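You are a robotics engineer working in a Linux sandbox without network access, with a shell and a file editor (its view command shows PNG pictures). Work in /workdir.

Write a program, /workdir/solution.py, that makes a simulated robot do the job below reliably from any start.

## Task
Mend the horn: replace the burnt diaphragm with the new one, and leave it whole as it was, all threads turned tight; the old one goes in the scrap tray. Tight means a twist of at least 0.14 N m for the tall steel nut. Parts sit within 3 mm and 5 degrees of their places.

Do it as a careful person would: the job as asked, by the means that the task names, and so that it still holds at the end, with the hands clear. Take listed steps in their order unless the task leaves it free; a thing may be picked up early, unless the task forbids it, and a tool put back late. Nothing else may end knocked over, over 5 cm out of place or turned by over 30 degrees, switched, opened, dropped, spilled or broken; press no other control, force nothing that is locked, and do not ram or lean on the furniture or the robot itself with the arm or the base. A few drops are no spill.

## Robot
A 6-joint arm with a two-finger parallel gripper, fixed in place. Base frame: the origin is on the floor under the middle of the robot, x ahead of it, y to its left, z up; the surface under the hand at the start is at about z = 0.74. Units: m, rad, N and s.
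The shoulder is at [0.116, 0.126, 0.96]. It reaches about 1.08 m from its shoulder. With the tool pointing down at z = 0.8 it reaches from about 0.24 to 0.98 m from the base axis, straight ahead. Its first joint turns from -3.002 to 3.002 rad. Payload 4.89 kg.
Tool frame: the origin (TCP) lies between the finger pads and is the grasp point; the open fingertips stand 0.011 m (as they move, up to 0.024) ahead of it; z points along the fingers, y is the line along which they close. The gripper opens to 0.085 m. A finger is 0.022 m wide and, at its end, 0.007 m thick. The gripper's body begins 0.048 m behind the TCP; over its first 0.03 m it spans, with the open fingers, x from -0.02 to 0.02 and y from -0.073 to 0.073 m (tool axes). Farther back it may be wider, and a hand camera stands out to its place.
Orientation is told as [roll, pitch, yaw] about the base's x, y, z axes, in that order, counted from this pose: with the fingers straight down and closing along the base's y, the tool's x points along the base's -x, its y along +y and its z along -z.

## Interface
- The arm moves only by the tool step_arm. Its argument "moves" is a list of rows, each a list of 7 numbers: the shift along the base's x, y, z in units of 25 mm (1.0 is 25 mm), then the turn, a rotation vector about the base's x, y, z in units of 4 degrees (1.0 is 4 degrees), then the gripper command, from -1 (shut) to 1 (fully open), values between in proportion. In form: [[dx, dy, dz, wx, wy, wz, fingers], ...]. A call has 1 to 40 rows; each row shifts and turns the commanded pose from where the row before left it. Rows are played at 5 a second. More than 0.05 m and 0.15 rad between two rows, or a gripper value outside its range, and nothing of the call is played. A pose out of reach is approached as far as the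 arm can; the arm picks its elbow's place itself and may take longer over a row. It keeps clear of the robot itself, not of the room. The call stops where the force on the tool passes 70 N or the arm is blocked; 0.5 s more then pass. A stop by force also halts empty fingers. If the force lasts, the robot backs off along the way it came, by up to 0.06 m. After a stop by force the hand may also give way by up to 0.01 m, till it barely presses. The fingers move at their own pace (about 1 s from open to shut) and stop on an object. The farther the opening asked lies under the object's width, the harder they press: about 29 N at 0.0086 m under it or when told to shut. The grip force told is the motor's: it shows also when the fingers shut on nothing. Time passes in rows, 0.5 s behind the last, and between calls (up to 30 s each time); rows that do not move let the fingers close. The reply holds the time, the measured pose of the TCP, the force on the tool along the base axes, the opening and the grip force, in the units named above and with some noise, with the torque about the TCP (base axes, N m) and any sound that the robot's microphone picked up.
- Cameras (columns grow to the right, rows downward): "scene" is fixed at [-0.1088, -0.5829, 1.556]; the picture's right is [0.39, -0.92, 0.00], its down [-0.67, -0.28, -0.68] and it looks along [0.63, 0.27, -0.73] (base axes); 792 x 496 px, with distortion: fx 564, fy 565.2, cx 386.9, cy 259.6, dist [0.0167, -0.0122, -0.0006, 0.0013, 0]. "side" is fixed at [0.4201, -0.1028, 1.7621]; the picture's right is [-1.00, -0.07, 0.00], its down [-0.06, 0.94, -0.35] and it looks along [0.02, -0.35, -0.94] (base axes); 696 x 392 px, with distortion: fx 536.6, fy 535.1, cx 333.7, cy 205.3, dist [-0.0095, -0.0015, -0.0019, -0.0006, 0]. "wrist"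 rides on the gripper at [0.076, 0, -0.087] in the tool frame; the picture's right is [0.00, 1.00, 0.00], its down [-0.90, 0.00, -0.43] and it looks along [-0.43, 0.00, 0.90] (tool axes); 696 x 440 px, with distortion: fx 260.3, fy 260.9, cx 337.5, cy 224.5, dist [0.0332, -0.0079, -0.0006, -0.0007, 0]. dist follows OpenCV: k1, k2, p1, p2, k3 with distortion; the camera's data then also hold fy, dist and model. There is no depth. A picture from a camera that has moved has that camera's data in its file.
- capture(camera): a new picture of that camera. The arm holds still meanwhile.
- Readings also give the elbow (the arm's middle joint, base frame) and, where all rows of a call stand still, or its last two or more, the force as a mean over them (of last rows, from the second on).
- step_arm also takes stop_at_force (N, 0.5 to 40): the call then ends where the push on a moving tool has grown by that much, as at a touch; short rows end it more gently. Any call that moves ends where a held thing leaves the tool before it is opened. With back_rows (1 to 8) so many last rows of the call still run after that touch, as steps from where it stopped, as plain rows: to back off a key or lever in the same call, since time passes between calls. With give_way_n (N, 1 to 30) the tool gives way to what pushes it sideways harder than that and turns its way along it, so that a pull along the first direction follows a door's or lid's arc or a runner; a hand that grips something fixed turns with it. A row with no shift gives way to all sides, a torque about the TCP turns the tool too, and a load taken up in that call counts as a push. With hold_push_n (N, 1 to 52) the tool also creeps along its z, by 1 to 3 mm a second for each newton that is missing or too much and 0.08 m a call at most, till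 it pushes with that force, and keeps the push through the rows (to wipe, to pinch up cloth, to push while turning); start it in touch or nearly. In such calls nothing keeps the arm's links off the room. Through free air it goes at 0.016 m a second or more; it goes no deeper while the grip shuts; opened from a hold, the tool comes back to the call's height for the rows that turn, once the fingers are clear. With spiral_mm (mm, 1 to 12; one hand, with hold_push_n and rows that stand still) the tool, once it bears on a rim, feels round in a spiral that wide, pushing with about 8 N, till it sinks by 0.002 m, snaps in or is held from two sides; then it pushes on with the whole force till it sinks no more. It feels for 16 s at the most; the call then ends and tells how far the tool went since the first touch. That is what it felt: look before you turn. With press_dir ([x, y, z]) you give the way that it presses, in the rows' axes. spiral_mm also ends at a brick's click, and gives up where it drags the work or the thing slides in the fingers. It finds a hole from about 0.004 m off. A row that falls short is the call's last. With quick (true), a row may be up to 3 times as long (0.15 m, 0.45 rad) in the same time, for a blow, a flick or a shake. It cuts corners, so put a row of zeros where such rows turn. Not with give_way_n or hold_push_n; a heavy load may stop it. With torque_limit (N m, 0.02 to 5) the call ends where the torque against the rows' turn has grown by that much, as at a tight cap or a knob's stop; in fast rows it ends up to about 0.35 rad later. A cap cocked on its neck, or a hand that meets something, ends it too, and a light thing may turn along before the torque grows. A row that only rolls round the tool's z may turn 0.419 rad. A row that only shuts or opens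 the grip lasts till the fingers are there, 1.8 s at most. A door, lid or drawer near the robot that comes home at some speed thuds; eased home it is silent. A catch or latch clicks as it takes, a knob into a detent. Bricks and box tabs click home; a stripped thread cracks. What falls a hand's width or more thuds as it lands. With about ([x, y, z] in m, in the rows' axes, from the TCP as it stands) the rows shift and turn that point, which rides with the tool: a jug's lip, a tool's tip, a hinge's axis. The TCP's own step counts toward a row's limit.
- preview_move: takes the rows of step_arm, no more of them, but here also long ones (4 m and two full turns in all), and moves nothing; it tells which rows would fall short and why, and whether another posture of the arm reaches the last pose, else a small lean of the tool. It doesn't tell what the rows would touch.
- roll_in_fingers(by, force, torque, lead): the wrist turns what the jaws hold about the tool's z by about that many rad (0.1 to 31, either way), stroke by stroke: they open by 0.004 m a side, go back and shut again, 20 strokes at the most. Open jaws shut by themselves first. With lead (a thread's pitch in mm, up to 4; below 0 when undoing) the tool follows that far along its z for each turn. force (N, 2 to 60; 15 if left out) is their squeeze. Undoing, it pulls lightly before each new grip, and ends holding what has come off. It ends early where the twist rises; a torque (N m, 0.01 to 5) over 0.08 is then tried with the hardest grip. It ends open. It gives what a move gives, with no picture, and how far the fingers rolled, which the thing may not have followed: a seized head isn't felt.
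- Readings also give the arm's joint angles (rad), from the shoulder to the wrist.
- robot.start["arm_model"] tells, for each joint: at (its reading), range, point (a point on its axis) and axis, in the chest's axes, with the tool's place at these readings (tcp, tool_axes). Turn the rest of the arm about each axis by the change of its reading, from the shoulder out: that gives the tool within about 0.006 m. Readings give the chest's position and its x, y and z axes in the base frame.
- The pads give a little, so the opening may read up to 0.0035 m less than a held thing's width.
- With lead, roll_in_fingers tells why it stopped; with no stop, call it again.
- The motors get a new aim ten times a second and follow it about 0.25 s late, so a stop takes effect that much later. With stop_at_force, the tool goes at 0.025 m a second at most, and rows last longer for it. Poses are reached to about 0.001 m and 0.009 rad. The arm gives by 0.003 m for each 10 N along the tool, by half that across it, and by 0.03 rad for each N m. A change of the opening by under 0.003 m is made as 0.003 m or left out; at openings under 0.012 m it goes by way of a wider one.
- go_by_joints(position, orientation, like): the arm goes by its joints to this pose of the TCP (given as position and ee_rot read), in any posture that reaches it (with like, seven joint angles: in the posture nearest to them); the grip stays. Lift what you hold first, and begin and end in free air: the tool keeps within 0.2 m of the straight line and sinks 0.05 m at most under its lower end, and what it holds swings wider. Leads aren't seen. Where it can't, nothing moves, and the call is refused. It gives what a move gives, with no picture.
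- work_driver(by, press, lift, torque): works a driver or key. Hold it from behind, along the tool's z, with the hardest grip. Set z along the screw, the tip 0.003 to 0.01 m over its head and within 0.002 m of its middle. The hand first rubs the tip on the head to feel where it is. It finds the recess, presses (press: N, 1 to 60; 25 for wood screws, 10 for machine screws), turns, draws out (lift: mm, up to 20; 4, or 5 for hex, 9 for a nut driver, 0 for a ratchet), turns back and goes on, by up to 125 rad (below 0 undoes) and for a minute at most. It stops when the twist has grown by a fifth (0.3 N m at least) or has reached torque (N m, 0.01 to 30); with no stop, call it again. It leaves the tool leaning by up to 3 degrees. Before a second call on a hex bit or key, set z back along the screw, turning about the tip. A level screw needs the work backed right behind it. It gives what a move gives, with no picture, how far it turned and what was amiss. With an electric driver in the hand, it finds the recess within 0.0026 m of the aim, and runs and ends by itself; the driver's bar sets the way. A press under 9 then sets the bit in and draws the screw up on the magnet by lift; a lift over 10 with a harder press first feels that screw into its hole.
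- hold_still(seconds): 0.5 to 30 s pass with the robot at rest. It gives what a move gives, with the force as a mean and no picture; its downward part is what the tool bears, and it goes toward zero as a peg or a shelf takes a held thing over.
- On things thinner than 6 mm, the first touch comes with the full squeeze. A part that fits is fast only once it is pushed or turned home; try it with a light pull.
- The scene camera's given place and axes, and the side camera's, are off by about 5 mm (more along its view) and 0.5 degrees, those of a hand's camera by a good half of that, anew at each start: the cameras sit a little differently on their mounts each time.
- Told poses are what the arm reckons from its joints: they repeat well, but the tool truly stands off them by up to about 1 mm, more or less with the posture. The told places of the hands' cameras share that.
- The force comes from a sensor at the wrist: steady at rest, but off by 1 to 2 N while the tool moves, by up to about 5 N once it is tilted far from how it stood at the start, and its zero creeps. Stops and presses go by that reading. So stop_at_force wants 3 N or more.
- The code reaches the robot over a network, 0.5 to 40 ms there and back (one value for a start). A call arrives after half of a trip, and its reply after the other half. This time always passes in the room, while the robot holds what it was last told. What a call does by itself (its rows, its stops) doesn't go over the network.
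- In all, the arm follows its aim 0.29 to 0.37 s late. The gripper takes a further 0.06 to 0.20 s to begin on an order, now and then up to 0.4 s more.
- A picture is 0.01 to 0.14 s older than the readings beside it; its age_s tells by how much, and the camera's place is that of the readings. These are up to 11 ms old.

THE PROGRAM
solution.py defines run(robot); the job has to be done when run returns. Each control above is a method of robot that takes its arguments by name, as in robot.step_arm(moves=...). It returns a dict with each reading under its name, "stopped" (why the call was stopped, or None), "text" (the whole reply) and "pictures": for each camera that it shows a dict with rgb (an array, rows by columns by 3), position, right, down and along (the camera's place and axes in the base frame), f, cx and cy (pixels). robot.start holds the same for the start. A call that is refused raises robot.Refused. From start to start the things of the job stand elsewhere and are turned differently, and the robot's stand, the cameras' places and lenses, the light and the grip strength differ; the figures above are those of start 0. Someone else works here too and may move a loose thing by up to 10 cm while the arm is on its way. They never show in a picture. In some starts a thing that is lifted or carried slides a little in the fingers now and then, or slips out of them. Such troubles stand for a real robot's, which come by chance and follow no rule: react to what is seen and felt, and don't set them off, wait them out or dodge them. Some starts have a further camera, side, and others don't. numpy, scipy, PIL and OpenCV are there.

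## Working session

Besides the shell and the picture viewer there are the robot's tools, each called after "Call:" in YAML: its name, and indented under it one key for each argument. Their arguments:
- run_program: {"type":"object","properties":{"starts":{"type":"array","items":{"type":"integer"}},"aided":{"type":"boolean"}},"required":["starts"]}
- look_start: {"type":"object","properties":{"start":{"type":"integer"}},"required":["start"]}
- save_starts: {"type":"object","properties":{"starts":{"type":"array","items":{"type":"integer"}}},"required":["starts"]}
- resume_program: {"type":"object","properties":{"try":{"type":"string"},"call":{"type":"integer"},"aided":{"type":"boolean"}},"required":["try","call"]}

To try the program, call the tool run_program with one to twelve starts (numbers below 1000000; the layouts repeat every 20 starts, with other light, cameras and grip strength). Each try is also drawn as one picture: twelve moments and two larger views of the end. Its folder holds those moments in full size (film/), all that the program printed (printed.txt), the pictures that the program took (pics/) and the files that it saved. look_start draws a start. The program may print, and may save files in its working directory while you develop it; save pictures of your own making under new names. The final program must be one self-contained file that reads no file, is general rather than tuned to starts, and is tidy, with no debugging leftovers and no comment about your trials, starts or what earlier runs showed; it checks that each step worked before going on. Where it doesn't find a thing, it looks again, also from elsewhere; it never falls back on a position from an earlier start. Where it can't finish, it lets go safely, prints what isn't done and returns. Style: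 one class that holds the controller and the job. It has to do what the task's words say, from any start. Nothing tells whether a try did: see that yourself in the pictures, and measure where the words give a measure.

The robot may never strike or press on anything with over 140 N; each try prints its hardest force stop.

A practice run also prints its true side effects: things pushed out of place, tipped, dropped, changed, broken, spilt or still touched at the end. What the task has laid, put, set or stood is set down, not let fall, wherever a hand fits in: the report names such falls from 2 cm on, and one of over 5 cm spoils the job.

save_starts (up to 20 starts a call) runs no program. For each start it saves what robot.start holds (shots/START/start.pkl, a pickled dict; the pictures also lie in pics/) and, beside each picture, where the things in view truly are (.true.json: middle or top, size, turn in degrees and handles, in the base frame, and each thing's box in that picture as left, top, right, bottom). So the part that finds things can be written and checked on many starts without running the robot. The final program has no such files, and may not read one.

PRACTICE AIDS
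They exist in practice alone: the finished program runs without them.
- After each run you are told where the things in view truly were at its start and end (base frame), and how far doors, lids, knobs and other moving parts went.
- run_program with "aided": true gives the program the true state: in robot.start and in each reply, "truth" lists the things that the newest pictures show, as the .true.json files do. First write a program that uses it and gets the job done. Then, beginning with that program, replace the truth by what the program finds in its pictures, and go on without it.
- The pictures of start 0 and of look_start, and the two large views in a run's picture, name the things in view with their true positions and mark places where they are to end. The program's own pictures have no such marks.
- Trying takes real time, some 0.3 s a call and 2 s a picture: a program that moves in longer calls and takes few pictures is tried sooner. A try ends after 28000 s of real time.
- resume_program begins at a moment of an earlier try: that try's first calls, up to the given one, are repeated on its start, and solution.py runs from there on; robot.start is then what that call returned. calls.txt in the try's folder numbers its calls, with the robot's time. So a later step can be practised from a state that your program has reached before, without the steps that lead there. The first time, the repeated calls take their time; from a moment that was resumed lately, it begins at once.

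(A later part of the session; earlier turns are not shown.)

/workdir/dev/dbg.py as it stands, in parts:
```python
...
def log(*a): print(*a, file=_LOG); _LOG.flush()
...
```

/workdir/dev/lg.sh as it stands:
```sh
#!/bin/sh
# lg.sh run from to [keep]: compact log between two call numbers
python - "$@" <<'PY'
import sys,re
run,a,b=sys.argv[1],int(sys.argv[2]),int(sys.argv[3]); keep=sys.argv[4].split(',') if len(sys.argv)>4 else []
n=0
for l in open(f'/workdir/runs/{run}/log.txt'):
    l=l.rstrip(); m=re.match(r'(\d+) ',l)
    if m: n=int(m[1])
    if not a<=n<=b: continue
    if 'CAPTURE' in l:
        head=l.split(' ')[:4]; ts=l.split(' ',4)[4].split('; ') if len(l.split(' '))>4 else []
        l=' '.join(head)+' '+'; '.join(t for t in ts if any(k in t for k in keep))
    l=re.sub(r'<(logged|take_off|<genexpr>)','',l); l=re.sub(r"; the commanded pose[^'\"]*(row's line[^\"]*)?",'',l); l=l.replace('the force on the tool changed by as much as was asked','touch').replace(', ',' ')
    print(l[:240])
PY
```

View /workdir/runs/018_start6/film.png

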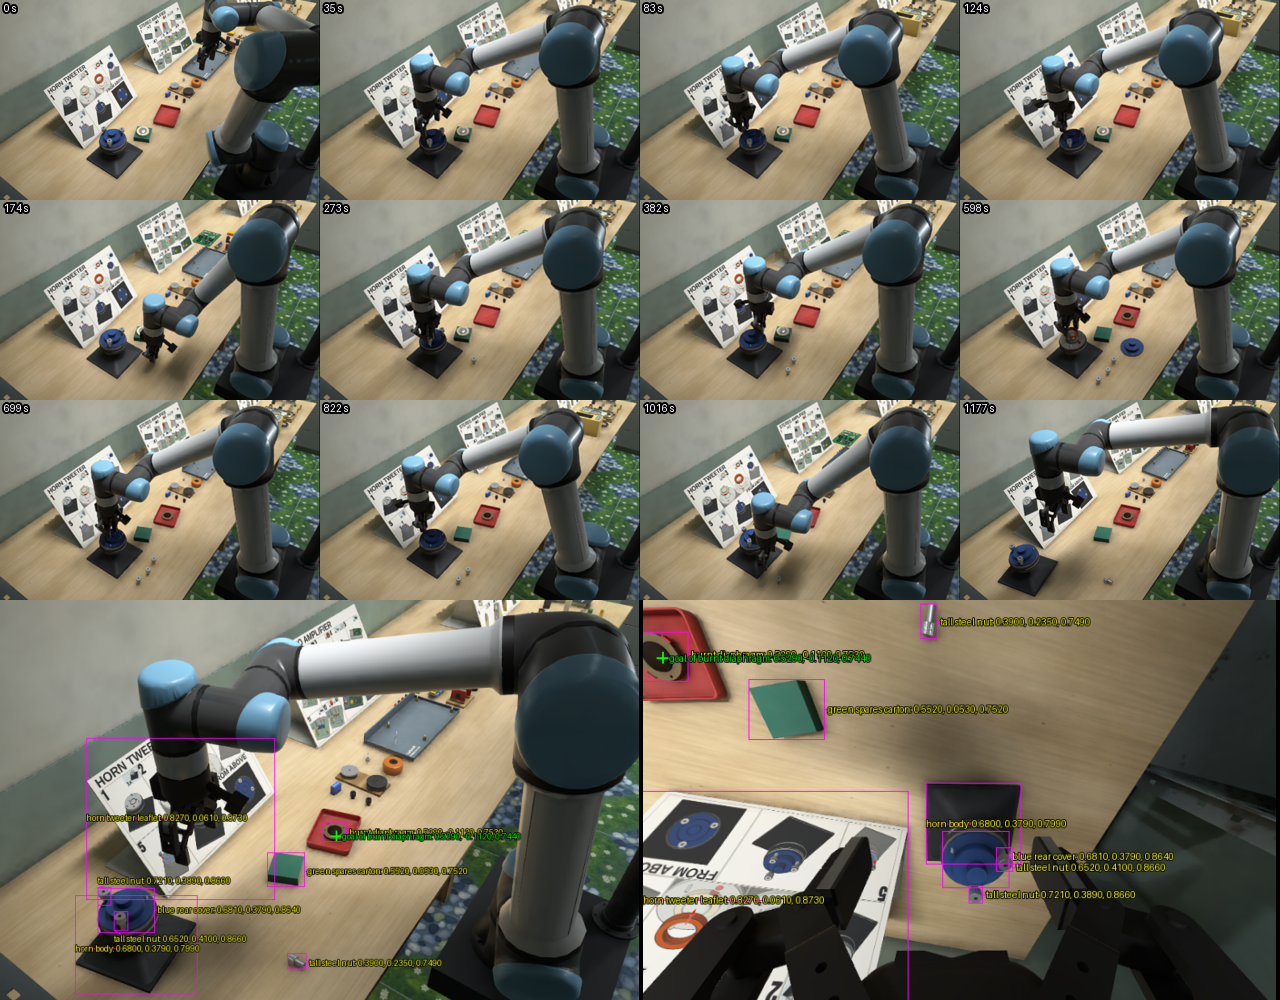

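```bash
cd /workdir && sh dev/lg.sh 018_start6 553 640 tallnut | grep -v "spot_part" | cut -c1-230
```

```text
553 988.0 lower<travel<approach<pick 14 p [0.418 0.2601 0.8156] r [-0.004 0.002 0.33] q -0.007 F [-0.9 0.4 0.5] Tz 0.01 w 0.0255 0.0
554 989.4 fingers<approach<pick<screw_on 1 p [0.4179 0.2601 0.8156] r [-0.004 0.002 0.33] q -0.007 F [-1.0 0.6 0.7] Tz 0.01 w 0.0596 0.0
555 989.4 CAPTURE approach<pick<screw_on tallnut [0.626 0.21 0.866] y22.0 t0; tallnut [0.563 0.246 0.866] y10.0 t0; tallnut [0.418 0.26 0.756] y-115.0 t0
   FIT steel nut measure<approach<pick GOOD shape 0.69 col 1.00 seen 0.84 d [0.31 0.01 0.  ] [ 0.  0. -0.] tilt 0.0 ERR [0.34 0.13 0.6 ] yaw 43.5 tilt 0
556 990.8 move<approach<pick<screw_on 3 p [0.418 0.2599 0.8049] r [-0.004 0.002 0.33] q -0.007 F [-1.3 0.7 0.2] Tz 0.01 w 0.0255 0.1
557 992.6 lower<approach<pick<screw_on 6 p [0.418 0.2598 0.7851] r [-0.004 0.002 0.33] q -0.007 F [-1.0 0.2 0.5] Tz 0.02 w 0.0255 0.0
558 993.9 fingers<close_on<pick<screw_on 1 p [0.4179 0.2598 0.7851] r [-0.004 0.002 0.33] q -0.007 F [-1.2 0.5 0.7] Tz 0.01 w 0.0199 40.6
559 996.0 take_up<pick<screw_on 7 p [0.4177 0.26 0.7911] r [-0.004 0.002 0.33] q -0.007 F [-1.3 0.5 -0.7] Tz -0.01 w 0.0199 41.0
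560 997.6 move<rise<take_up<pick 5 p [0.4178 0.2602 0.8054] r [-0.004 0.002 0.33] q -0.007 F [-1.2 -0.5 -0.6] Tz -0.01 w 0.0199 40.5
561 997.6 CAPTURE inspect<inspect<take_up<pick tallnut [0.626 0.21 0.866] y22.0 t0; tallnut [0.563 0.246 0.866] y10.0 t0; tallnut [0.418 0.26 0.777] y-115.0 t0
   FIT steel nut inspect<inspect<take_up GOOD shape 0.74 col 1.00 seen 0.88 d [-0.03  0.11 -0.  ] [0. 0. 0.] tilt 0.0 ERR [ 0.29  0.29 -0.1 ] yaw 43.5 tilt 0
   INHAND steel nut true [  0.18  -0.14 -28.4 ] yaw -44 tilt 0 before [  0.58  -0.07 -28.5 ] after [  0.55   0.04 -28.5 ] yaw -0.5 tilt 0.3
562 999.1 move<rise<travel<bring_to_seat 8 p [0.4179 0.2604 0.909] r [-0.004 0.0 0.33] q -0.007 F [-1.3 -0.6 0.0] Tz -0.01 w 0.0 32.6 !! ['stopped in row 5: the held thing left the tool']
TROUBLE RuntimeError('nut 3 has left the fingers')
563 1001.2 fingers<search<approach<pick 1 p [0.4179 0.2603 0.909] r [-0.004 0.002 0.33] q -0.007 F [-0.9 0.1 -0.2] Tz -0.01 w 0.0851 0.2
564 1003.5 move<rise<travel<two_views 8 p [0.4173 0.26 1.04] r [-0.004 0.002 0.33] q -0.007 F [-1.6 0.4 -0.6] Tz -0.01 w 0.0851 0.1
565 1004.9 move<travel<two_views<search 4 p [0.477 0.2429 1.0404] r [-0.003 0.002 0.321] q -0.073 F [-1.9 0.6 -0.2] Tz 0.0 w 0.0851 0.0
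566 1004.9 CAPTURE two_views<search<approach<pick tallnut [0.626 0.21 0.866] y22.0 t0; tallnut [0.563 0.246 0.866] y10.0 t0; tallnut [0.419 0.26 0.756] y-77.0 t0
567 1006.4 move<travel<two_views<search 4 p [0.4544 0.3097 1.0402] r [-0.005 0.002 0.321] q 0.075 F [-1.2 -0.5 0.2] Tz 0.0 w 0.0851 0.1
568 1006.4 CAPTURE two_views<search<approach<pick tallnut [0.626 0.21 0.866] y22.0 t0; tallnut [0.563 0.246 0.866] y10.0 t0; tallnut [0.419 0.26 0.756] y-77.0 t0
569 1010.7 move<travel<two_views<locate 6 p [0.4766 0.2413 0.9549] r [-0.003 0.002 0.321] q -0.075 F [-1.2 0.4 0.3] Tz 0.0 w 0.0851 0.0
570 1016.4 lower<travel<two_views<locate 13 p [0.4767 0.2413 0.8314] r [-0.003 0.002 0.321] q -0.077 F [-1.4 0.3 0.3] Tz 0.01 w 0.0851 0.0
571 1016.4 CAPTURE two_views<locate<search<approach tallnut [0.626 0.21 0.866] y22.0 t0; tallnut [0.563 0.246 0.866] y10.0 t0; tallnut [0.419 0.26 0.756] y-77.0 t0
572 1018.5 move<rise<travel<two_views 7 p [0.4758 0.241 0.955] r [-0.003 0.002 0.321] q -0.077 F [-0.7 0.2 -0.7] Tz -0.01 w 0.0851 0.1
573 1020.1 move<travel<two_views<locate 5 p [0.4543 0.3074 0.9547] r [-0.003 0.002 0.321] q 0.072 F [-1.5 -0.4 -0.6] Tz 0.0 w 0.0851 0.1
574 1025.7 lower<travel<two_views<locate 13 p [0.4544 0.308 0.8308] r [-0.003 0.002 0.321] q 0.072 F [-1.5 0.7 0.3] Tz 0.01 w 0.0851 0.1
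575 1025.7 CAPTURE two_views<locate<search<approach tallnut [0.626 0.21 0.866] y22.0 t0; tallnut [0.563 0.246 0.866] y10.0 t0; tallnut [0.419 0.26 0.756] y-77.0 t0
   FIT steel nut measure<locate<search GOOD shape 0.71 col 1.00 seen 0.74 d [-0.16  2.14 -1.34] [3.81 0.32 0.02] tilt 3.2 ERR [-1.32  0.46  0.27] yaw 5.5 tilt 0
576 1027.9 move<rise<travel<approach 7 p [0.4543 0.3079 0.9554] r [-0.003 0.002 0.321] q 0.072 F [-1.2 0.3 -0.6] Tz -0.01 w 0.0851 0.1
577 1029.4 move<travel<approach<pick 4 p [0.4183 0.2586 0.9549] r [0.059 0.01 0.323] q -0.038 F [-0.9 0.3 -0.3] Tz 0.0 w 0.0851 0.2
578 1035.7 lower<travel<approach<pick 15 p [0.4183 0.2587 0.8144] r [0.059 0.01 0.323] q -0.038 F [-1.4 0.1 0.2] Tz 0.0 w 0.0851 0.1
579 1037.0 fingers<approach<pick<screw_on 1 p [0.4183 0.2587 0.8144] r [0.059 0.01 0.323] q -0.038 F [-0.9 0.0 0.2] Tz 0.0 w 0.0605 0.1
580 1037.0 CAPTURE approach<pick<screw_on tallnut [0.626 0.21 0.866] y22.0 t0; tallnut [0.563 0.246 0.866] y10.0 t0; tallnut [0.419 0.26 0.756] y-77.0 t0
   FIT steel nut measure<approach<pick GOOD shape 0.60 col 1.00 seen 0.84 d [0.5  0.09 0.  ] [-0.  0.  0.] tilt 3.2 ERR [-0.88  0.7   0.27] yaw 5.5 tilt 0
581 1038.3 move<approach<pick<screw_on 3 p [0.4184 0.2586 0.8045] r [0.059 0.01 0.323] q -0.038 F [-0.7 0.4 0.3] Tz 0.0 w 0.0263 0.0
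582 1040.2 lower<approach<pick<screw_on 6 p [0.4189 0.2592 0.7846] r [0.059 0.01 0.323] q -0.038 F [-1.1 0.0 0.2] Tz 0.0 w 0.0263 0.1
583 1041.4 fingers<close_on<pick<screw_on 1 p [0.4189 0.2592 0.7847] r [0.058 0.011 0.323] q -0.038 F [-1.2 -0.5 0.3] Tz 0.0 w 0.0196 40.9
584 1043.5 take_up<pick<screw_on 7 p [0.4187 0.2593 0.7903] r [0.059 0.012 0.323] q -0.038 F [-1.3 0.6 -0.5] Tz -0.02 w 0.0196 41.2
585 1045.2 move<rise<take_up<pick 5 p [0.4185 0.2589 0.8045] r [0.059 0.011 0.323] q -0.038 F [-1.0 0.7 -0.4] Tz -0.01 w 0.0196 40.9
586 1045.2 CAPTURE inspect<inspect<take_up<pick tallnut [0.626 0.21 0.866] y22.0 t0; tallnut [0.563 0.246 0.866] y10.0 t0; tallnut [0.418 0.261 0.777] y-79.0 t3
   FIT steel nut inspect<inspect<take_up GOOD shape 0.74 col 1.00 seen 0.88 d [ 0.86  0.11 -0.  ] [-0. -0. -0.] tilt 3.3 ERR [ 0.49 -0.17 -0.93] yaw 7.5 tilt 3
   INHAND steel nut true [  0.49   0.53 -27.58] yaw -8 tilt 3 before [  0.05   0.04 -28.48] after [  0.91   0.15 -28.48] yaw -0.0 tilt 0.1
587 1047.7 move<rise<travel<bring_to_seat 9 p [0.4185 0.2591 0.955] r [0.059 0.012 0.323] q -0.038 F [-0.8 0.7 -0.9] Tz -0.01 w 0.0196 41.2
588 1049.4 move<travel<bring_to_seat<start_thread 9 p [0.5761 0.2212 0.9551] r [0.014 0.009 0.073] q 0.084 F [-1.4 0.2 -0.5] Tz -0.02 w 0.0 29.9 !! ['heard: thud' 'stopped in row 6: the held thing left the tool']
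TROUBLE RuntimeError('nut 3 has left the fingers')
589 1051.5 fingers<search<approach<pick 1 p [0.5761 0.2211 0.9553] r [0.014 0.007 0.073] q 0.084 F [-1.5 0.5 -0.3] Tz 0.0 w 0.0851 0.0
590 1053.3 move<rise<travel<two_views 6 p [0.5763 0.2212 1.0394] r [0.014 0.007 0.073] q 0.084 F [-1.5 0.2 -0.1] Tz 0.0 w 0.0851 0.0
591 1054.8 move<travel<two_views<search 4 p [0.6318 0.1957 1.0401] r [0.0 0.0 0.164] q -0.058 F [-1.4 0.2 -0.1] Tz 0.0 w 0.0851 0.0
592 1054.8 CAPTURE two_views<search<approach<pick tallnut [0.626 0.21 0.866] y22.0 t0; tallnut [0.563 0.246 0.866] y10.0 t0; tallnut [0.39 0.235 0.749] y93.0 t90
593 1056.5 move<travel<two_views<search 5 p [0.6203 0.2651 1.0398] r [0.0 0.0 0.164] q 0.059 F [-1.0 0.1 0.1] Tz 0.0 w 0.0851 0.1
594 1056.5 CAPTURE two_views<search<approach<pick tallnut [0.626 0.21 0.866] y22.0 t0; tallnut [0.563 0.246 0.866] y10.0 t0; tallnut [0.39 0.235 0.749] y93.0 t90
595 1061.8 move<travel<two_views<search 11 p [0.6268 -0.0344 1.0403] r [0.002 -0.002 -0.237] q -0.063 F [-1.2 0.5 0.1] Tz 0.01 w 0.0851 0.1
596 1061.8 CAPTURE two_views<search<approach<pick tallnut [0.626 0.21 0.866] y22.0 t0; tallnut [0.563 0.246 0.866] y10.0 t0; tallnut [0.39 0.235 0.749] y93.0 t90
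597 1063.5 move<travel<two_views<search 5 p [0.6425 0.0339 1.0402] r [0.002 -0.002 -0.237] q 0.063 F [-1.2 -0.3 0.0] Tz 0.0 w 0.0851 0.1
598 1063.5 CAPTURE two_views<search<approach<pick tallnut [0.626 0.21 0.866] y22.0 t0; tallnut [0.563 0.246 0.866] y10.0 t0; tallnut [0.39 0.235 0.749] y93.0 t90
599 1069.0 move<travel<two_views<search 13 p [0.5031 0.3804 1.0401] r [0.003 -0.003 0.539] q -0.063 F [-1.1 0.1 -0.7] Tz 0.0 w 0.0851 0.0
600 1069.0 CAPTURE two_views<search<approach<pick tallnut [0.626 0.21 0.866] y22.0 t0; tallnut [0.563 0.246 0.866] y10.0 t0; tallnut [0.39 0.235 0.749] y93.0 t90
601 1070.7 move<travel<two_views<search 5 p [0.4672 0.4405 1.0401] r [0.003 -0.003 0.539] q 0.059 F [-1.0 -0.2 0.3] Tz 0.0 w 0.0851 0.1
602 1070.7 CAPTURE two_views<search<approach<pick tallnut [0.626 0.21 0.866] y22.0 t0; tallnut [0.563 0.246 0.866] y10.0 t0; tallnut [0.39 0.235 0.749] y93.0 t90
603 1076.1 move<travel<two_views<locate 12 p [0.6724 0.1856 0.9547] r [-0.003 0.0 0.143] q -0.058 F [-0.9 0.5 0.4] Tz 0.0 w 0.0851 0.1
604 1077.0 lower<travel<two_views<locate 1 p [0.6723 0.1857 0.9483] r [-0.003 0.0 0.143] q -0.058 F [-1.7 0.2 0.7] Tz 0.01 w 0.0851 0.1
605 1077.0 CAPTURE two_views<locate<search<approach tallnut [0.626 0.21 0.866] y22.0 t0; tallnut [0.563 0.246 0.866] y10.0 t0; tallnut [0.39 0.235 0.749] y93.0 t90
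606 1078.3 move<rise<travel<two_views 3 p [0.6722 0.1857 0.955] r [-0.003 0.0 0.143] q -0.058 F [-1.5 0.2 -0.5] Tz -0.01 w 0.0851 0.2
607 1080.0 move<travel<two_views<locate 5 p [0.662 0.2549 0.9552] r [-0.003 0.0 0.143] q 0.052 F [-0.9 0.3 -0.2] Tz 0.0 w 0.0851 0.0
608 1081.0 lower<travel<two_views<locate 1 p [0.6625 0.2553 0.9479] r [-0.003 0.0 0.143] q 0.052 F [-1.2 0.3 0.1] Tz 0.01 w 0.0851 0.1
609 1081.0 CAPTURE two_views<locate<search<approach tallnut [0.626 0.21 0.866] y22.0 t0; tallnut [0.563 0.246 0.866] y10.0 t0; tallnut [0.39 0.235 0.749] y93.0 t90
   FIT steel nut measure<locate<search BAD shape 0.44 col 0.88 seen 0.78 d [-3.01 -1.37  5.11] [0.82 9.11 0.25] tilt 13.0 ERR [-7.29  2.37 13.31] yaw -111.8 tilt 0
TROUBLE RuntimeError('nut 3 could not be made out from close by')
610 1081.9 fingers<search<approach<pick 1 p [0.6625 0.2553 0.948] r [-0.003 0.0 0.143] q 0.052 F [-0.9 0.3 0.0] Tz 0.01 w 0.0851 0.3
611 1083.8 move<rise<travel<two_views 6 p [0.6624 0.2554 1.0398] r [-0.003 0.0 0.143] q 0.052 F [-1.1 0.3 -0.4] Tz -0.02 w 0.0851 0.2
612 1085.4 move<travel<two_views<search 5 p [0.6719 0.186 1.04] r [-0.003 0.0 0.143] q -0.058 F [-1.1 0.3 0.3] Tz 0.0 w 0.0851 0.1
613 1085.4 CAPTURE two_views<search<approach<pick tallnut [0.626 0.21 0.866] y22.0 t0; tallnut [0.563 0.246 0.866] y10.0 t0; tallnut [0.39 0.235 0.749] y93.0 t90
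614 1087.2 move<travel<two_views<search 5 p [0.6623 0.2552 1.04] r [-0.003 0.0 0.143] q 0.052 F [-1.2 -0.3 0.1] Tz 0.0 w 0.0851 0.1
615 1087.2 CAPTURE two_views<search<approach<pick tallnut [0.626 0.21 0.866] y22.0 t0; tallnut [0.563 0.246 0.866] y10.0 t0; tallnut [0.39 0.235 0.749] y93.0 t90
616 1091.3 move<travel<two_views<locate 6 p [0.677 0.1779 0.9545] r [0.0 0.0 0.127] q -0.056 F [-1.1 0.9 0.1] Tz 0.01 w 0.0851 0.1
617 1092.3 lower<travel<two_views<locate 1 p [0.6767 0.1778 0.9492] r [0.0 0.0 0.127] q -0.056 F [-0.8 0.9 0.6] Tz 0.01 w 0.0851 0.1
618 1092.3 CAPTURE two_views<locate<search<approach tallnut [0.626 0.21 0.866] y22.0 t0; tallnut [0.563 0.246 0.866] y10.0 t0; tallnut [0.39 0.235 0.749] y93.0 t90
619 1093.6 move<rise<travel<two_views 3 p [0.6766 0.1777 0.9551] r [0.0 0.0 0.127] q -0.056 F [-1.1 0.4 -0.4] Tz -0.01 w 0.0851 0.1
620 1095.2 move<travel<two_views<locate 5 p [0.6682 0.2473 0.9547] r [0.0 0.0 0.127] q 0.054 F [-1.7 -0.3 -0.3] Tz 0.0 w 0.0851 0.0
621 1096.2 lower<travel<two_views<locate 1 p [0.6681 0.2472 0.949] r [0.0 0.002 0.127] q 0.054 F [-1.3 0.7 0.1] Tz 0.01 w 0.0851 0.0
622 1096.2 CAPTURE two_views<locate<search<approach tallnut [0.626 0.21 0.866] y22.0 t0; tallnut [0.563 0.246 0.866] y10.0 t0; tallnut [0.39 0.235 0.749] y93.0 t90
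   FIT steel nut measure<locate<search GOOD shape 0.86 col 1.00 seen 0.71 d [ 3.9   4.14 -7.2 ] [ 4.02 -4.64 -0.12] tilt 2.1 ERR [-0.17 -0.29  2.07] yaw -112.0 tilt 0
623 1097.5 move<rise<travel<approach 3 p [0.6682 0.2474 0.955] r [0.0 0.0 0.127] q 0.054 F [-1.6 0.2 0.3] Tz -0.01 w 0.0851 0.0
624 1099.0 move<travel<approach<pick 4 p [0.6264 0.21 0.9548] r [0.002 0.0 0.005] q 0.126 F [-0.7 0.4 0.7] Tz 0.01 w 0.0851 0.0
625 1100.8 lower<travel<approach<pick 3 p [0.6262 0.2097 0.9267] r [0.0 0.0 0.005] q 0.126 F [-1.2 0.1 0.1] Tz 0.01 w 0.0851 0.0
626 1102.1 fingers<approach<pick<screw_on 1 p [0.6262 0.2097 0.9267] r [0.002 0.0 0.005] q 0.126 F [-1.1 0.3 0.0] Tz 0.02 w 0.0605 0.1
627 1102.1 CAPTURE approach<pick<screw_on tallnut [0.626 0.21 0.866] y22.0 t0; tallnut [0.563 0.246 0.866] y10.0 t0; tallnut [0.39 0.235 0.749] y93.0 t90
   FIT steel nut measure<approach<pick GOOD shape 0.73 col 1.00 seen 0.84 d [-1.82  0.16  0.  ] [ 0.  0. -0.] tilt 0.0 ERR [-1.4  -0.04  2.08] yaw -112.0 tilt 0
628 1103.4 move<approach<pick<screw_on 3 p [0.6246 0.2101 0.9168] r [0.002 0.0 0.005] q 0.126 F [-0.7 0.5 0.4] Tz 0.01 w 0.0263 0.1
629 1105.3 lower<approach<pick<screw_on 6 p [0.6252 0.2101 0.8969] r [0.002 0.0 0.005] q 0.126 F [-0.7 0.2 0.1] Tz 0.0 w 0.0263 0.1
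630 1106.5 fingers<close_on<pick<screw_on 1 p [0.6251 0.2101 0.8963] r [0.002 -0.002 0.005] q 0.126 F [-0.9 0.0 0.6] Tz 0.02 w 0.0185 40.9
631 1108.6 take_up<pick<screw_on 7 p [0.6249 0.2102 0.8965] r [0.0 0.0 0.005] q 0.127 F [-2.1 -0.1 -16.9] Tz -0.01 w 0.0185 40.6
632 1110.3 move<rise<take_up<pick 5 p [0.6246 0.2101 0.9161] r [0.0 0.002 0.005] q 0.126 F [-2.1 0.0 -21.7] Tz -0.01 w 0.0185 40.5
633 1110.3 CAPTURE inspect<inspect<take_up<pick tallnut [0.627 0.21 0.885] y23.0 t9; tallnut [0.565 0.246 0.875] y10.0 t9; tallnut [0.39 0.235 0.749] y93.0 t90
   FIT steel nut inspect<inspect<take_up GOOD shape 0.61 col 1.00 seen 0.81 d [-1.29 -0.33 -0.  ] [ 0. -0. -0.] tilt 0.3 ERR [-4.31 -0.2   2.88] yaw -113.0 tilt 9
   INHAND steel nut true [  2.46  -0.11 -31.1 ] yaw 113 tilt 9 before [ -0.56   0.03 -28.22] after [ -1.85  -0.29 -28.22] yaw -0.2 tilt 0.2
634 1111.8 move<rise<travel<bring_to_seat 4 p [0.6248 0.21 0.9548] r [0.0 -0.002 0.005] q 0.127 F [-0.9 0.4 -25.4] Tz 0.0 w 0.0185 40.6
635 1113.1 move<travel<bring_to_seat<start_thread 3 p [0.6233 0.2105 0.9547] r [0.0 0.0 0.005] q 0.127 F [-1.5 0.2 -25.2] Tz 0.01 w 0.0185 41.0
636 1113.1 CAPTURE check_horn<bring_to_seat<start_thread<screw_on tallnut [0.629 0.21 0.92] y25.0 t25; tallnut [0.571 0.246 0.894] y11.0 t25; tallnut [0.39 0.235 0.749] y93.0 t90
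   FIT horn body fit_horn<check_horn<bring_to_seat BAD shape 0.15 col 1.00 seen 0.78 d [-0.31 -0.13  0.  ] [ 0.    0.   -1.14] tilt 0.0 ERR [-35.01  -0.24 -41.9 ] yaw -1.0 tilt 25
637 1115.0 move<rise<travel<refind_horn 6 p [0.6235 0.2103 1.0393] r [0.0 0.0 0.005] q 0.127 F [-1.2 -0.4 -25.3] Tz -0.01 w 0.0185 41.0
638 1116.5 move<travel<refind_horn<check_horn 4 p [0.6432 0.219 1.0395] r [-0.002 0.003 0.141] q 0.0 F [-0.9 -0.2 -24.6] Tz 0.01 w 0.0185 41.1
639 1116.5 CAPTURE refind_horn<check_horn<bring_to_seat<start_thread tallnut [0.648 0.219 1.004] y33.0 t25; tallnut [0.587 0.247 0.978] y19.0 t25; tallnut [0.39 0.235 0.749] y93.0 t90
   FIT horn body fit_horn<refind_horn<check_horn BAD shape 0.19 col 1.00 seen 0.79 d [-1.   -1.56  0.  ] [0.   0.   1.65] tilt 0.0 ERR [  19.95   17.2  -125.9 ] yaw 82.0 tilt 25
   FIT horn body fit_horn<refind_horn<check_horn BAD shape 0.21 col 1.00 seen 0.70 d [0.53 1.42 0.  ] [ 0.    0.   -0.29] tilt 0.0 ERR [  35.18   -6.62 -125.9 ] yaw 1.0 tilt 25
   FIT horn body fit_horn<refind_horn<check_horn BAD shape 0.21 col 1.00 seen 0.82 d [0.49 0.27 0.  ] [0.   0.   0.37] tilt 0.0 ERR [ -15.06    0.27 -125.9 ] yaw 128.8 tilt 25
640 1119.4 move<travel<refind_horn<check_horn 6 p [0.6407 0.3285 1.0407] r [-0.002 0.0 0.311] q 0.002 F [-1.7 0.2 0.6] Tz 0.01 w 0.0 30.5 !! ['stopped in row 6: the held thing left the tool']
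TROUBLE RuntimeError('nut 3 has left the fingers')
```

```bash
cd /workdir && for s in 4 13 8; do echo "== $s"; python - $s <<'EOF'
import re,sys
last=None
for l in open(f'/workdir/runs/018_start{sys.argv[1]}/log.txt'):
    if l.startswith('====='): print(l.strip())
    if l.startswith('TROUBLE'): print('   ',l.strip()[:90])
    if '!!' in l and ('heard' in l or 'left the tool' in l): print('   ',l[:110],l[l.index('!!'):][:90].strip())
    if 'CAPTURE' in l:
        n=re.findall(r'tallnut (\[[^\]]*\]) y\S+ t(\d+)',l); n=[x for x in n if float(x[0].split(',')[2][:-1])<0.76]
        s=set(n)
        if last is None: last=set()
        if s-last: print('      ',l.split()[0],l.split()[3],sorted(s-last))
        last|=s
EOF
done
```

```text
== 4
===== survey []
===== search ['the new diaphragm']
===== find_tray []
===== take_off ['nut 1']
       102 set_down<park<take_off<logged [('[0.418, 0.265, 0.756]', '0')]
===== take_off ['nut 2']
       162 set_down<park<take_off<logged [('[0.414, 0.32, 0.756]', '0')]
===== take_off ['nut 3']
       222 set_down<park<take_off<logged [('[0.429, 0.205, 0.756]', '0')]
===== take_off ['the cover']
===== take_off ['the damping ring']
    254 452.4 take_up<pick<take_off<logged 7 p [0.5841, 0.3104, 0.882] r [0.0, 0.0, -0.007] q 0.319 F [-0.7, 0.2,  !! ['stopped in row 7: the held thing left the tool; the commanded pose is now the measure
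===== scrap []
===== put_on ['the new diaphragm']
===== put_on ['the damping ring']
===== put_on ['the cover']
===== screw_on ['nut 1']
===== screw_on ['nut 2']
===== screw_on ['nut 3']
    TROUBLE RuntimeError('nut 3 could not be made out from close by')
    TROUBLE RuntimeError('the fingers did not close on nut 3')
       603 approach<pick<screw_on<logged [('[0.474, 0.265, 0.756]', '180')]
    TROUBLE RuntimeError('nut 3 could not be made out from close by')
    TROUBLE RuntimeError('nut 3 could not be made out from close by')
    TROUBLE RuntimeError('nut 3 could not be made out from close by')
    TROUBLE RuntimeError('nut 3 could not be made out from close by')
===== <lambda> []
== 13
===== survey []
===== search ['the new diaphragm']
===== find_tray []
===== take_off ['nut 1']
       102 set_down<park<take_off<logged [('[0.424, 0.201, 0.756]', '0')]
===== take_off ['nut 2']
       162 set_down<park<take_off<logged [('[0.414, 0.255, 0.756]', '0')]
===== take_off ['nut 3']
       222 set_down<park<take_off<logged [('[0.434, 0.145, 0.756]', '0')]
===== take_off ['the cover']
===== take_off ['the damping ring']
===== scrap []
===== put_on ['the new diaphragm']
===== put_on ['the damping ring']
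    325 579.5 fingers<close_on<pick<put_on 1 p [0.3342, 0.2154, 0.7635] r [-0.002, 0.0, 0.269] q 0.005 F [-0.1, -0 !! ['stopped in row 1: the held thing left the tool; the commanded pose is now the measure
===== put_on ['the cover']
===== screw_on ['nut 1']
===== screw_on ['nut 2']
===== screw_on ['nut 3']
       587 approach<pick<screw_on<logged [('[0.474, 0.108, 0.749]', '90')]
    TROUBLE RuntimeError('nut 3 is nowhere to be seen')
    TROUBLE RuntimeError('nut 3 is nowhere to be seen')
    TROUBLE RuntimeError('nut 3 is nowhere to be seen')
    TROUBLE RuntimeError('nut 3 could not be made out from close by')
    TROUBLE RuntimeError('nut 3 is nowhere to be seen')
    TROUBLE RuntimeError('nut 3 is nowhere to be seen')
===== <lambda> []
== 8
===== survey []
===== search ['the new diaphragm']
===== find_tray []
===== take_off ['nut 1']
    91 152.9 move<rise<travel<park 4 p [0.6261, 0.2108, 0.9552] r [0.004, 0.0, 2.983] q -2.848 F [0.3, -0.5, -0.4] !! ['stopped in row 4: the held thing left the tool; the commanded pose is now the measure
    TROUBLE RuntimeError('nut 1 has left the fingers')
       127 set_down<park<take_off<logged [('[0.423, 0.15, 0.756]', '0')]
===== take_off ['nut 2']
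       187 set_down<park<take_off<logged [('[0.414, 0.205, 0.756]', '0')]
===== take_off ['nut 3']
       247 set_down<park<take_off<logged [('[0.424, 0.27, 0.756]', '0')]
===== take_off ['the cover']
===== take_off ['the damping ring']
    286 497.0 lower<travel<set_down<park 18 p [0.3347, 0.1653, 0.8248] r [-0.002, 0.002, 0.111] q -0.002 F [0.5, 0 !! ['stopped in row 14: the held thing left the tool; the commanded pose is now the measur
    TROUBLE RuntimeError('the damping ring has left the fingers')
===== scrap []
===== put_on ['the new diaphragm']
===== put_on ['the damping ring']
===== put_on ['the cover']
===== screw_on ['nut 1']
===== screw_on ['nut 2']
===== screw_on ['nut 3']
       553 approach<pick<screw_on<logged [('[0.382, 0.243, 0.749]', '90')]
    TROUBLE RuntimeError('nut 3 could not be made out from close by')
    TROUBLE RuntimeError('nut 3 could not be made out from close by')
    604 1050.8 move<rise<travel<bring_to_seat 4 p [0.5636, 0.2476, 0.956] r [-0.003, -0.002, 0.265] q -0.047 F [0. !! ['stopped in row 3: the held thing left the tool; the commanded pose is now the measure
    TROUBLE RuntimeError('nut 3 has left the fingers')
    629 1083.6 move<rise<travel<bring_to_seat 4 p [0.5646, 0.2661, 0.9563] r [-0.07, -0.032, 1.316] q -1.063 F [0. !! ['stopped in row 4: the held thing left the tool; the commanded pose is now the measure
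    TROUBLE RuntimeError('nut 3 has left the fingers')
    655 1117.3 move<travel<bring_to_seat<start_thread 4 p [0.6189, 0.2452, 0.9558] r [0.003, 0.002, 0.17] q 0.021  !! ['stopped in row 1: the held thing left the tool; the commanded pose is now the measure
    TROUBLE RuntimeError('nut 3 has left the fingers')
    TROUBLE RuntimeError('nut 3 is nowhere to be seen')
===== <lambda> []
```

```bash
cd /workdir && sh dev/lg.sh 018_start13 575 592 tallnut | grep -v "spot_part" | cut -c1-250; echo; sh dev/lg.sh 018_start8 543 555 tallnut | grep -v "spot_part" | cut -c1-250;  echo; sh dev/lg.sh 018_start4 545 603 tallnut | grep -v "spot_part" | grep -v "takes_twist\|draw_tight" | cut -c1-250
```

```text
575 992.7 spin<takes_twist<draw_tight<screw_on 2 p [0.5628 0.2968 0.8963] r [-0.002 0.002 0.949] q -0.646 F [0.5 -1.1 -0.5] Tz 0.08 w 0.0188 43.1
576 993.7 spin<takes_twist<draw_tight<screw_on 2 p [0.5628 0.2968 0.8963] r [-0.002 0.002 0.894] q -0.59 F [0.0 -0.8 0.2] Tz 0.12 w 0.0184 42.5
577 994.8 spin<takes_twist<draw_tight<screw_on 2 p [0.5629 0.2968 0.8963] r [0.0 0.002 0.832] q -0.529 F [-0.1 -1.2 0.3] Tz 0.17 w 0.0184 43.2
578 995.8 spin<takes_twist<draw_tight<screw_on 2 p [0.5629 0.2968 0.8963] r [0.0 0.002 0.775] q -0.473 F [0.2 -1.1 -0.3] Tz 0.16 w 0.0184 42.7
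579 996.9 spin<takes_twist<draw_tight<screw_on 2 p [0.5629 0.2968 0.8962] r [0.0 0.002 0.712] q -0.41 F [0.4 -0.6 0.3] Tz 0.23 w 0.0184 43.0
580 997.9 fingers<takes_twist<draw_tight<screw_on 1 p [0.5629 0.2968 0.8962] r [0.001 0.002 0.704] q -0.4 F [0.8 -0.6 -0.3] Tz 0.01 w 0.0264 0.1
581 999.8 move<rise<screw_on 6 p [0.5629 0.2968 0.9259] r [0.001 0.002 0.704] q -0.4 F [0.6 -0.9 -0.6] Tz 0.0 w 0.0264 0.1
===== screw_on ['nut 3']
582 1001.2 move<rise<travel<approach 4 p [0.5628 0.2967 0.9547] r [-0.001 0.002 0.704] q -0.4 F [0.4 -0.9 -0.1] Tz 0.0 w 0.0264 0.1
583 1003.5 move<travel<approach<pick 8 p [0.4331 0.1459 0.9545] r [0.0 -0.002 0.077] q -0.044 F [0.4 -0.8 -0.2] Tz -0.01 w 0.0264 0.0
584 1009.7 lower<travel<approach<pick 14 p [0.4339 0.1455 0.8146] r [0.0 0.0 0.077] q -0.045 F [0.4 -0.7 -0.1] Tz 0.01 w 0.0264 0.1
585 1011.0 move<travel<approach<pick 3 p [0.4339 0.1455 0.8156] r [0.0 0.0 0.028] q 0.003 F [0.1 -0.8 -0.4] Tz 0.01 w 0.0264 0.1
586 1012.4 fingers<approach<pick<screw_on 1 p [0.4338 0.1455 0.8156] r [0.0 0.0 0.028] q 0.003 F [0.4 -0.7 0.0] Tz 0.02 w 0.0604 0.1
587 1012.4 CAPTURE approach<pick<screw_on tallnut [0.626 0.26 0.866] y8.0 t0; tallnut [0.563 0.297 0.866] y18.0 t0; tallnut [0.474 0.108 0.749] y104.0 t90
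   FIT steel nut measure<approach<pick BAD shape 0.16 col 0.00 seen 0.84 d [0.51 0.19 0.  ] [0. 0. 0.] tilt 0.0 ERR [-39.49  37.8    7.5 ] yaw 167.7 tilt 90
588 1013.8 fingers<search<approach<pick 1 p [0.4338 0.1455 0.8156] r [0.0 0.0 0.028] q 0.003 F [0.0 -0.9 -0.4] Tz 0.01 w 0.0852 0.0
589 1016.8 move<rise<travel<two_views 12 p [0.4339 0.146 1.0409] r [0.0 0.0 0.028] q 0.005 F [0.5 -0.7 -0.3] Tz -0.01 w 0.0852 0.1
590 1018.2 move<travel<two_views<search 4 p [0.4851 0.112 1.0401] r [0.0 0.0 0.028] q -0.08 F [0.3 -0.7 -0.2] Tz 0.01 w 0.0852 0.1
591 1018.2 CAPTURE two_views<search<approach<pick tallnut [0.626 0.26 0.866] y8.0 t0; tallnut [0.563 0.297 0.866] y18.0 t0; tallnut [0.474 0.108 0.749] y104.0 t90
592 1019.7 move<travel<two_views<search 4 p [0.4831 0.1821 1.0405] r [0.0 0.0 0.028] q 0.084 F [0.3 -1.0 -0.3] Tz 0.0 w 0.0852 0.1

543 973.8 spin<takes_twist<draw_tight<screw_on 2 p [0.5636 0.2473 0.8979] r [0.005 -0.005 1.098] q -0.887 F [-1.0 -0.1 0.9] Tz 0.14 w 0.0196 43.5
544 974.8 spin<takes_twist<draw_tight<screw_on 2 p [0.5636 0.2473 0.8979] r [0.005 -0.005 1.04] q -0.829 F [1.5 0.1 0.1] Tz 0.09 w 0.0196 44.0
545 975.8 spin<takes_twist<draw_tight<screw_on 2 p [0.5636 0.2473 0.8979] r [0.004 -0.005 0.981] q -0.768 F [-0.5 0.2 0.3] Tz 0.17 w 0.0196 43.9
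546 976.8 spin<takes_twist<draw_tight<screw_on 2 p [0.5636 0.2473 0.8979] r [0.004 -0.005 0.92] q -0.707 F [0.0 0.4 0.4] Tz 0.22 w 0.0196 44.2
547 977.8 fingers<takes_twist<draw_tight<screw_on 1 p [0.5636 0.2473 0.898] r [0.003 -0.005 0.909] q -0.696 F [-0.2 0.2 0.6] Tz -0.03 w 0.0264 0.1
548 979.6 move<rise<screw_on 6 p [0.5629 0.2471 0.9275] r [0.003 -0.005 0.909] q -0.696 F [0.0 -0.2 -0.2] Tz -0.04 w 0.0264 0.0
===== screw_on ['nut 3']
549 981.0 move<rise<travel<approach 4 p [0.5629 0.2473 0.9556] r [0.003 -0.005 0.909] q -0.696 F [-0.3 -0.3 -0.2] Tz -0.03 w 0.0264 0.1
550 983.1 move<travel<approach<pick 7 p [0.4238 0.2706 0.9554] r [0.003 -0.002 0.342] q -0.005 F [0.8 -0.1 0.4] Tz -0.04 w 0.0264 0.0
551 989.3 lower<travel<approach<pick 14 p [0.4242 0.2708 0.8153] r [0.003 -0.002 0.344] q -0.005 F [0.1 0.0 0.2] Tz -0.03 w 0.0264 0.1
552 990.7 fingers<approach<pick<screw_on 1 p [0.4242 0.2708 0.8151] r [0.003 -0.002 0.344] q -0.005 F [-0.1 0.1 0.4] Tz -0.02 w 0.0604 0.1
553 990.7 CAPTURE approach<pick<screw_on tallnut [0.626 0.211 0.866] y171.0 t0; tallnut [0.563 0.247 0.866] y-1.0 t0; tallnut [0.382 0.243 0.749] y148.0 t90
   FIT steel nut measure<approach<pick BAD shape 0.11 col 0.00 seen 0.84 d [-1.87  1.79  0.  ] [0. 0. 0.] tilt 0.0 ERR [39.76 28.67  7.9 ] yaw 141.5 tilt 90
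554 992.0 fingers<search<approach<pick 1 p [0.4242 0.2708 0.8151] r [0.003 -0.002 0.344] q -0.005 F [-0.1 0.1 0.5] Tz -0.03 w 0.0852 0.1
555 995.0 move<rise<travel<two_views 12 p [0.4232 0.2706 1.0408] r [0.0 0.002 0.344] q -0.003 F [0.1 -0.3 -0.2] Tz -0.02 w 0.0852 0.1

545 981.3 move<travel<two_views<search 4 p [0.5952 0.3911 1.0405] r [0.0 -0.001 0.38] q 0.047 F [-1.1 -0.4 -0.2] Tz 0.01 w 0.0847 0.1
546 981.3 CAPTURE two_views<search<approach<pick 
547 985.9 move<travel<two_views<locate 8 p [0.5309 0.2451 0.9551] r [0.0 -0.001 0.305] q -0.08 F [-0.8 0.0 -0.6] Tz 0.02 w 0.0847 0.0
548 991.4 lower<travel<two_views<locate 13 p [0.5308 0.2453 0.8306] r [0.0 0.0 0.305] q -0.08 F [-1.0 0.0 0.3] Tz 0.03 w 0.0847 0.0
549 991.4 CAPTURE two_views<locate<search<approach 
550 993.5 move<rise<travel<two_views 7 p [0.5304 0.2453 0.9548] r [0.0 0.0 0.305] q -0.08 F [-1.0 -0.2 -0.6] Tz 0.0 w 0.0847 0.1
551 995.1 move<travel<two_views<locate 5 p [0.5108 0.3123 0.9552] r [0.0 0.0 0.305] q 0.054 F [-1.1 -0.1 0.0] Tz 0.01 w 0.0847 0.1
552 1000.7 lower<travel<two_views<locate 13 p [0.5107 0.3125 0.8308] r [0.0 0.0 0.305] q 0.054 F [-1.0 -0.4 0.1] Tz 0.03 w 0.0847 0.1
553 1000.7 CAPTURE two_views<locate<search<approach 
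   FIT steel nut measure<locate<search GOOD shape 0.50 col 0.99 seen 0.73 d [-0.02  0.16 -0.58] [2.09 0.51 0.05] tilt 2.0
554 1002.8 move<rise<travel<approach 7 p [0.5106 0.3118 0.9554] r [0.0 0.0 0.305] q 0.052 F [-1.2 0.1 -0.4] Tz 0.0 w 0.0847 0.1
555 1004.2 move<travel<approach<pick 4 p [0.4728 0.2647 0.9553] r [0.0 0.0 0.269] q 0.024 F [-0.7 0.4 0.1] Tz 0.01 w 0.0847 0.1
556 1010.5 lower<travel<approach<pick 15 p [0.4729 0.2646 0.8154] r [0.0 0.0 0.26] q 0.033 F [-1.1 0.2 0.2] Tz 0.02 w 0.0847 0.0
557 1011.7 fingers<approach<pick<screw_on 1 p [0.4729 0.2646 0.8154] r [0.0 0.0 0.26] q 0.033 F [-1.1 -0.1 0.2] Tz 0.03 w 0.0598 0.0
558 1011.7 CAPTURE approach<pick<screw_on 
   FIT steel nut measure<approach<pick BAD shape 0.43 col 0.98 seen 0.86 d [ 1.21 -1.41  0.  ] [ 0.  0. -0.] tilt 0.0
559 1013.0 fingers<search<approach<pick 1 p [0.4729 0.2646 0.8154] r [0.0 0.0 0.26] q 0.033 F [-1.1 -0.1 0.2] Tz 0.02 w 0.0847 0.0
560 1016.0 move<rise<travel<two_views 12 p [0.4723 0.2642 1.0403] r [0.0 0.0 0.26] q 0.033 F [-0.5 0.5 -0.3] Tz 0.01 w 0.0847 0.1
561 1017.4 move<travel<two_views<search 4 p [0.5308 0.2451 1.0402] r [0.0 0.0 0.297] q -0.072 F [-1.9 0.0 -0.2] Tz 0.03 w 0.0847 0.0
562 1017.4 CAPTURE two_views<search<approach<pick 
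563 1018.9 move<travel<two_views<search 4 p [0.5106 0.313 1.0403] r [0.0 0.0 0.297] q 0.063 F [-1.0 -0.1 -0.1] Tz 0.01 w 0.0847 0.0
564 1018.9 CAPTURE two_views<search<approach<pick 
565 1023.1 move<travel<two_views<locate 6 p [0.5305 0.243 0.955] r [0.0 0.0 0.297] q -0.077 F [-0.7 0.7 0.3] Tz 0.02 w 0.0847 0.0
566 1028.7 lower<travel<two_views<locate 13 p [0.5311 0.2432 0.8334] r [0.0 0.0 0.297] q -0.075 F [-1.2 -0.1 -0.3] Tz 0.02 w 0.0847 0.1
567 1028.7 CAPTURE two_views<locate<search<approach 
568 1030.7 move<rise<travel<two_views 7 p [0.5306 0.2435 0.9552] r [0.0 0.0 0.297] q -0.075 F [-0.9 0.3 -0.7] Tz 0.0 w 0.0847 0.1
569 1032.4 move<travel<two_views<locate 5 p [0.5108 0.3102 0.9554] r [0.0 0.0 0.297] q 0.058 F [-1.0 -0.4 0.0] Tz 0.01 w 0.0847 0.1
570 1037.9 lower<travel<two_views<locate 13 p [0.511 0.3105 0.8333] r [0.0 0.0 0.297] q 0.058 F [-1.0 -0.2 0.1] Tz 0.03 w 0.0847 0.0
571 1037.9 CAPTURE two_views<locate<search<approach 
   FIT steel nut measure<locate<search GOOD shape 0.53 col 1.00 seen 0.76 d [-0.31  1.59 -3.28] [1.88 0.23 0.05] tilt 1.6
572 1040.0 move<rise<travel<approach 7 p [0.5107 0.3102 0.9551] r [0.0 0.0 0.297] q 0.058 F [-1.3 0.0 0.0] Tz 0.02 w 0.0847 0.0
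573 1041.4 move<travel<approach<pick 4 p [0.4725 0.2637 0.9551] r [0.0 0.0 0.268] q 0.023 F [-0.5 0.6 0.1] Tz 0.02 w 0.0847 0.1
574 1047.7 lower<travel<approach<pick 15 p [0.4729 0.264 0.8155] r [0.0 0.002 0.268] q 0.023 F [-0.9 0.5 0.2] Tz 0.03 w 0.0847 0.0
575 1049.1 fingers<approach<pick<screw_on 1 p [0.4729 0.264 0.8155] r [0.0 0.002 0.26] q 0.031 F [-1.0 0.4 0.5] Tz 0.02 w 0.0598 0.1
576 1049.1 CAPTURE approach<pick<screw_on 
   FIT steel nut measure<approach<pick BAD shape 0.43 col 0.97 seen 0.86 d [ 1.51 -0.62  0.  ] [0. 0. 0.] tilt 0.0
577 1050.4 fingers<search<approach<pick 1 p [0.4729 0.264 0.8155] r [0.0 0.002 0.26] q 0.031 F [-0.9 0.4 0.3] Tz 0.02 w 0.0851 0.1
578 1053.4 move<rise<travel<two_views 12 p [0.4729 0.2636 1.0403] r [0.0 0.002 0.26] q 0.031 F [-1.1 0.2 -0.3] Tz 0.0 w 0.0851 0.2
579 1054.8 move<travel<two_views<search 4 p [0.5304 0.2442 1.0403] r [0.0 0.0 0.295] q -0.072 F [-1.8 0.4 -0.1] Tz 0.02 w 0.0851 0.1
580 1054.8 CAPTURE two_views<search<approach<pick 
581 1056.5 move<travel<two_views<search 5 p [0.5102 0.3116 1.0403] r [0.0 0.0 0.295] q 0.065 F [-0.9 -0.5 -0.2] Tz 0.02 w 0.0851 0.2
582 1056.5 CAPTURE two_views<search<approach<pick 
583 1060.7 move<travel<two_views<locate 6 p [0.5304 0.2421 0.9552] r [0.0 0.0 0.295] q -0.075 F [-0.9 0.2 0.0] Tz 0.03 w 0.0851 0.0
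584 1066.7 lower<travel<two_views<locate 14 p [0.5314 0.2416 0.8229] r [0.0 0.0 0.295] q -0.077 F [-0.9 -0.2 0.5] Tz 0.02 w 0.0851 0.0
585 1066.7 CAPTURE two_views<locate<search<approach 
586 1069.0 move<rise<travel<two_views 8 p [0.5306 0.2416 0.9548] r [0.0 0.0 0.295] q -0.077 F [-1.3 0.0 -0.9] Tz 0.01 w 0.0851 0.0
587 1070.6 move<travel<two_views<locate 5 p [0.5111 0.3097 0.9549] r [0.0 0.0 0.295] q 0.059 F [-0.9 0.0 -0.1] Tz 0.02 w 0.0851 0.1
588 1076.5 lower<travel<two_views<locate 14 p [0.5108 0.3094 0.8224] r [0.0 0.002 0.295] q 0.059 F [-1.2 -0.3 0.1] Tz 0.02 w 0.0851 0.1
589 1076.5 CAPTURE two_views<locate<search<approach 
   FIT steel nut measure<locate<search GOOD shape 0.53 col 1.00 seen 0.74 d [1.48 4.72 7.95] [ 7.79 -3.71  0.1 ] tilt 5.5
590 1078.8 move<rise<travel<approach 8 p [0.5107 0.3089 0.9556] r [0.0 0.0 0.295] q 0.058 F [-1.3 0.0 -0.7] Tz 0.02 w 0.0851 0.0
591 1080.3 move<travel<approach<pick 4 p [0.4734 0.2626 0.9552] r [0.079 -0.054 0.258] q -0.01 F [-0.6 0.1 0.2] Tz 0.02 w 0.0851 0.1
592 1086.5 lower<travel<approach<pick 15 p [0.4734 0.2622 0.8151] r [0.078 -0.053 0.258] q -0.012 F [-1.0 0.3 0.5] Tz 0.01 w 0.0851 0.1
593 1088.1 fingers<approach<pick<screw_on 1 p [0.4734 0.2622 0.8151] r [0.078 -0.053 0.258] q -0.012 F [-1.0 0.2 0.2] Tz 0.0 w 0.0605 0.0
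594 1088.1 CAPTURE approach<pick<screw_on 
   FIT steel nut measure<approach<pick GOOD shape 0.46 col 1.00 seen 0.86 d [ 0.59 -0.74  0.05] [-0. -0. -0.] tilt 5.5
595 1089.4 move<approach<pick<screw_on 3 p [0.4744 0.2615 0.8052] r [0.078 -0.053 0.258] q -0.014 F [-0.8 0.2 0.7] Tz 0.02 w 0.0262 0.0
596 1091.3 lower<approach<pick<screw_on 6 p [0.4746 0.2616 0.7853] r [0.078 -0.054 0.258] q -0.014 F [-1.1 0.0 0.5] Tz 0.0 w 0.0262 0.0
597 1092.5 fingers<close_on<pick<screw_on 1 p [0.4743 0.2615 0.7855] r [0.078 -0.054 0.258] q -0.014 F [-1.4 -0.3 0.9] Tz 0.0 w 0.0112 22.0
598 1093.5 fingers<close_on<pick<screw_on 1 p [0.4743 0.2614 0.7855] r [0.078 -0.054 0.258] q -0.014 F [-1.3 0.2 0.3] Tz 0.0 w 0.0262 0.1
599 1095.3 move<rise<close_on<pick 6 p [0.474 0.2614 0.8155] r [0.078 -0.054 0.258] q -0.014 F [-1.5 0.0 -0.4] Tz 0.0 w 0.0262 0.1
TROUBLE RuntimeError('the fingers did not close on nut 3')
600 1096.6 move<travel<approach<pick 3 p [0.474 0.2614 0.8154] r [0.078 -0.054 0.258] q -0.014 F [-1.2 0.1 -0.5] Tz -0.01 w 0.0262 0.0
601 1097.4 lower<travel<approach<pick 1 p [0.474 0.2614 0.8154] r [0.078 -0.054 0.258] q -0.014 F [-1.2 0.0 -0.2] Tz 0.0 w 0.0262 0.0
602 1098.8 fingers<approach<pick<screw_on 1 p [0.474 0.2614 0.8154] r [0.078 -0.054 0.258] q -0.014 F [-1.3 0.1 -0.2] Tz -0.01 w 0.0605 0.0
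603 1098.8 CAPTURE approach<pick<screw_on tallnut [0.474 0.265 0.756] y-7.0 t180; tallnut [0.563 0.347 0.866] y-75.0 t0; tallnut [0.626 0.31 0.866] y-38.0 t0
   FIT steel nut measure<approach<pick BAD shape 0.42 col 0.97 seen 0.86 d [-0.22  1.72 -0.15] [-0. -0. -0.] tilt 5.5 ERR [0.59 0.83 0.8 ] yaw -83.3 tilt 180
```

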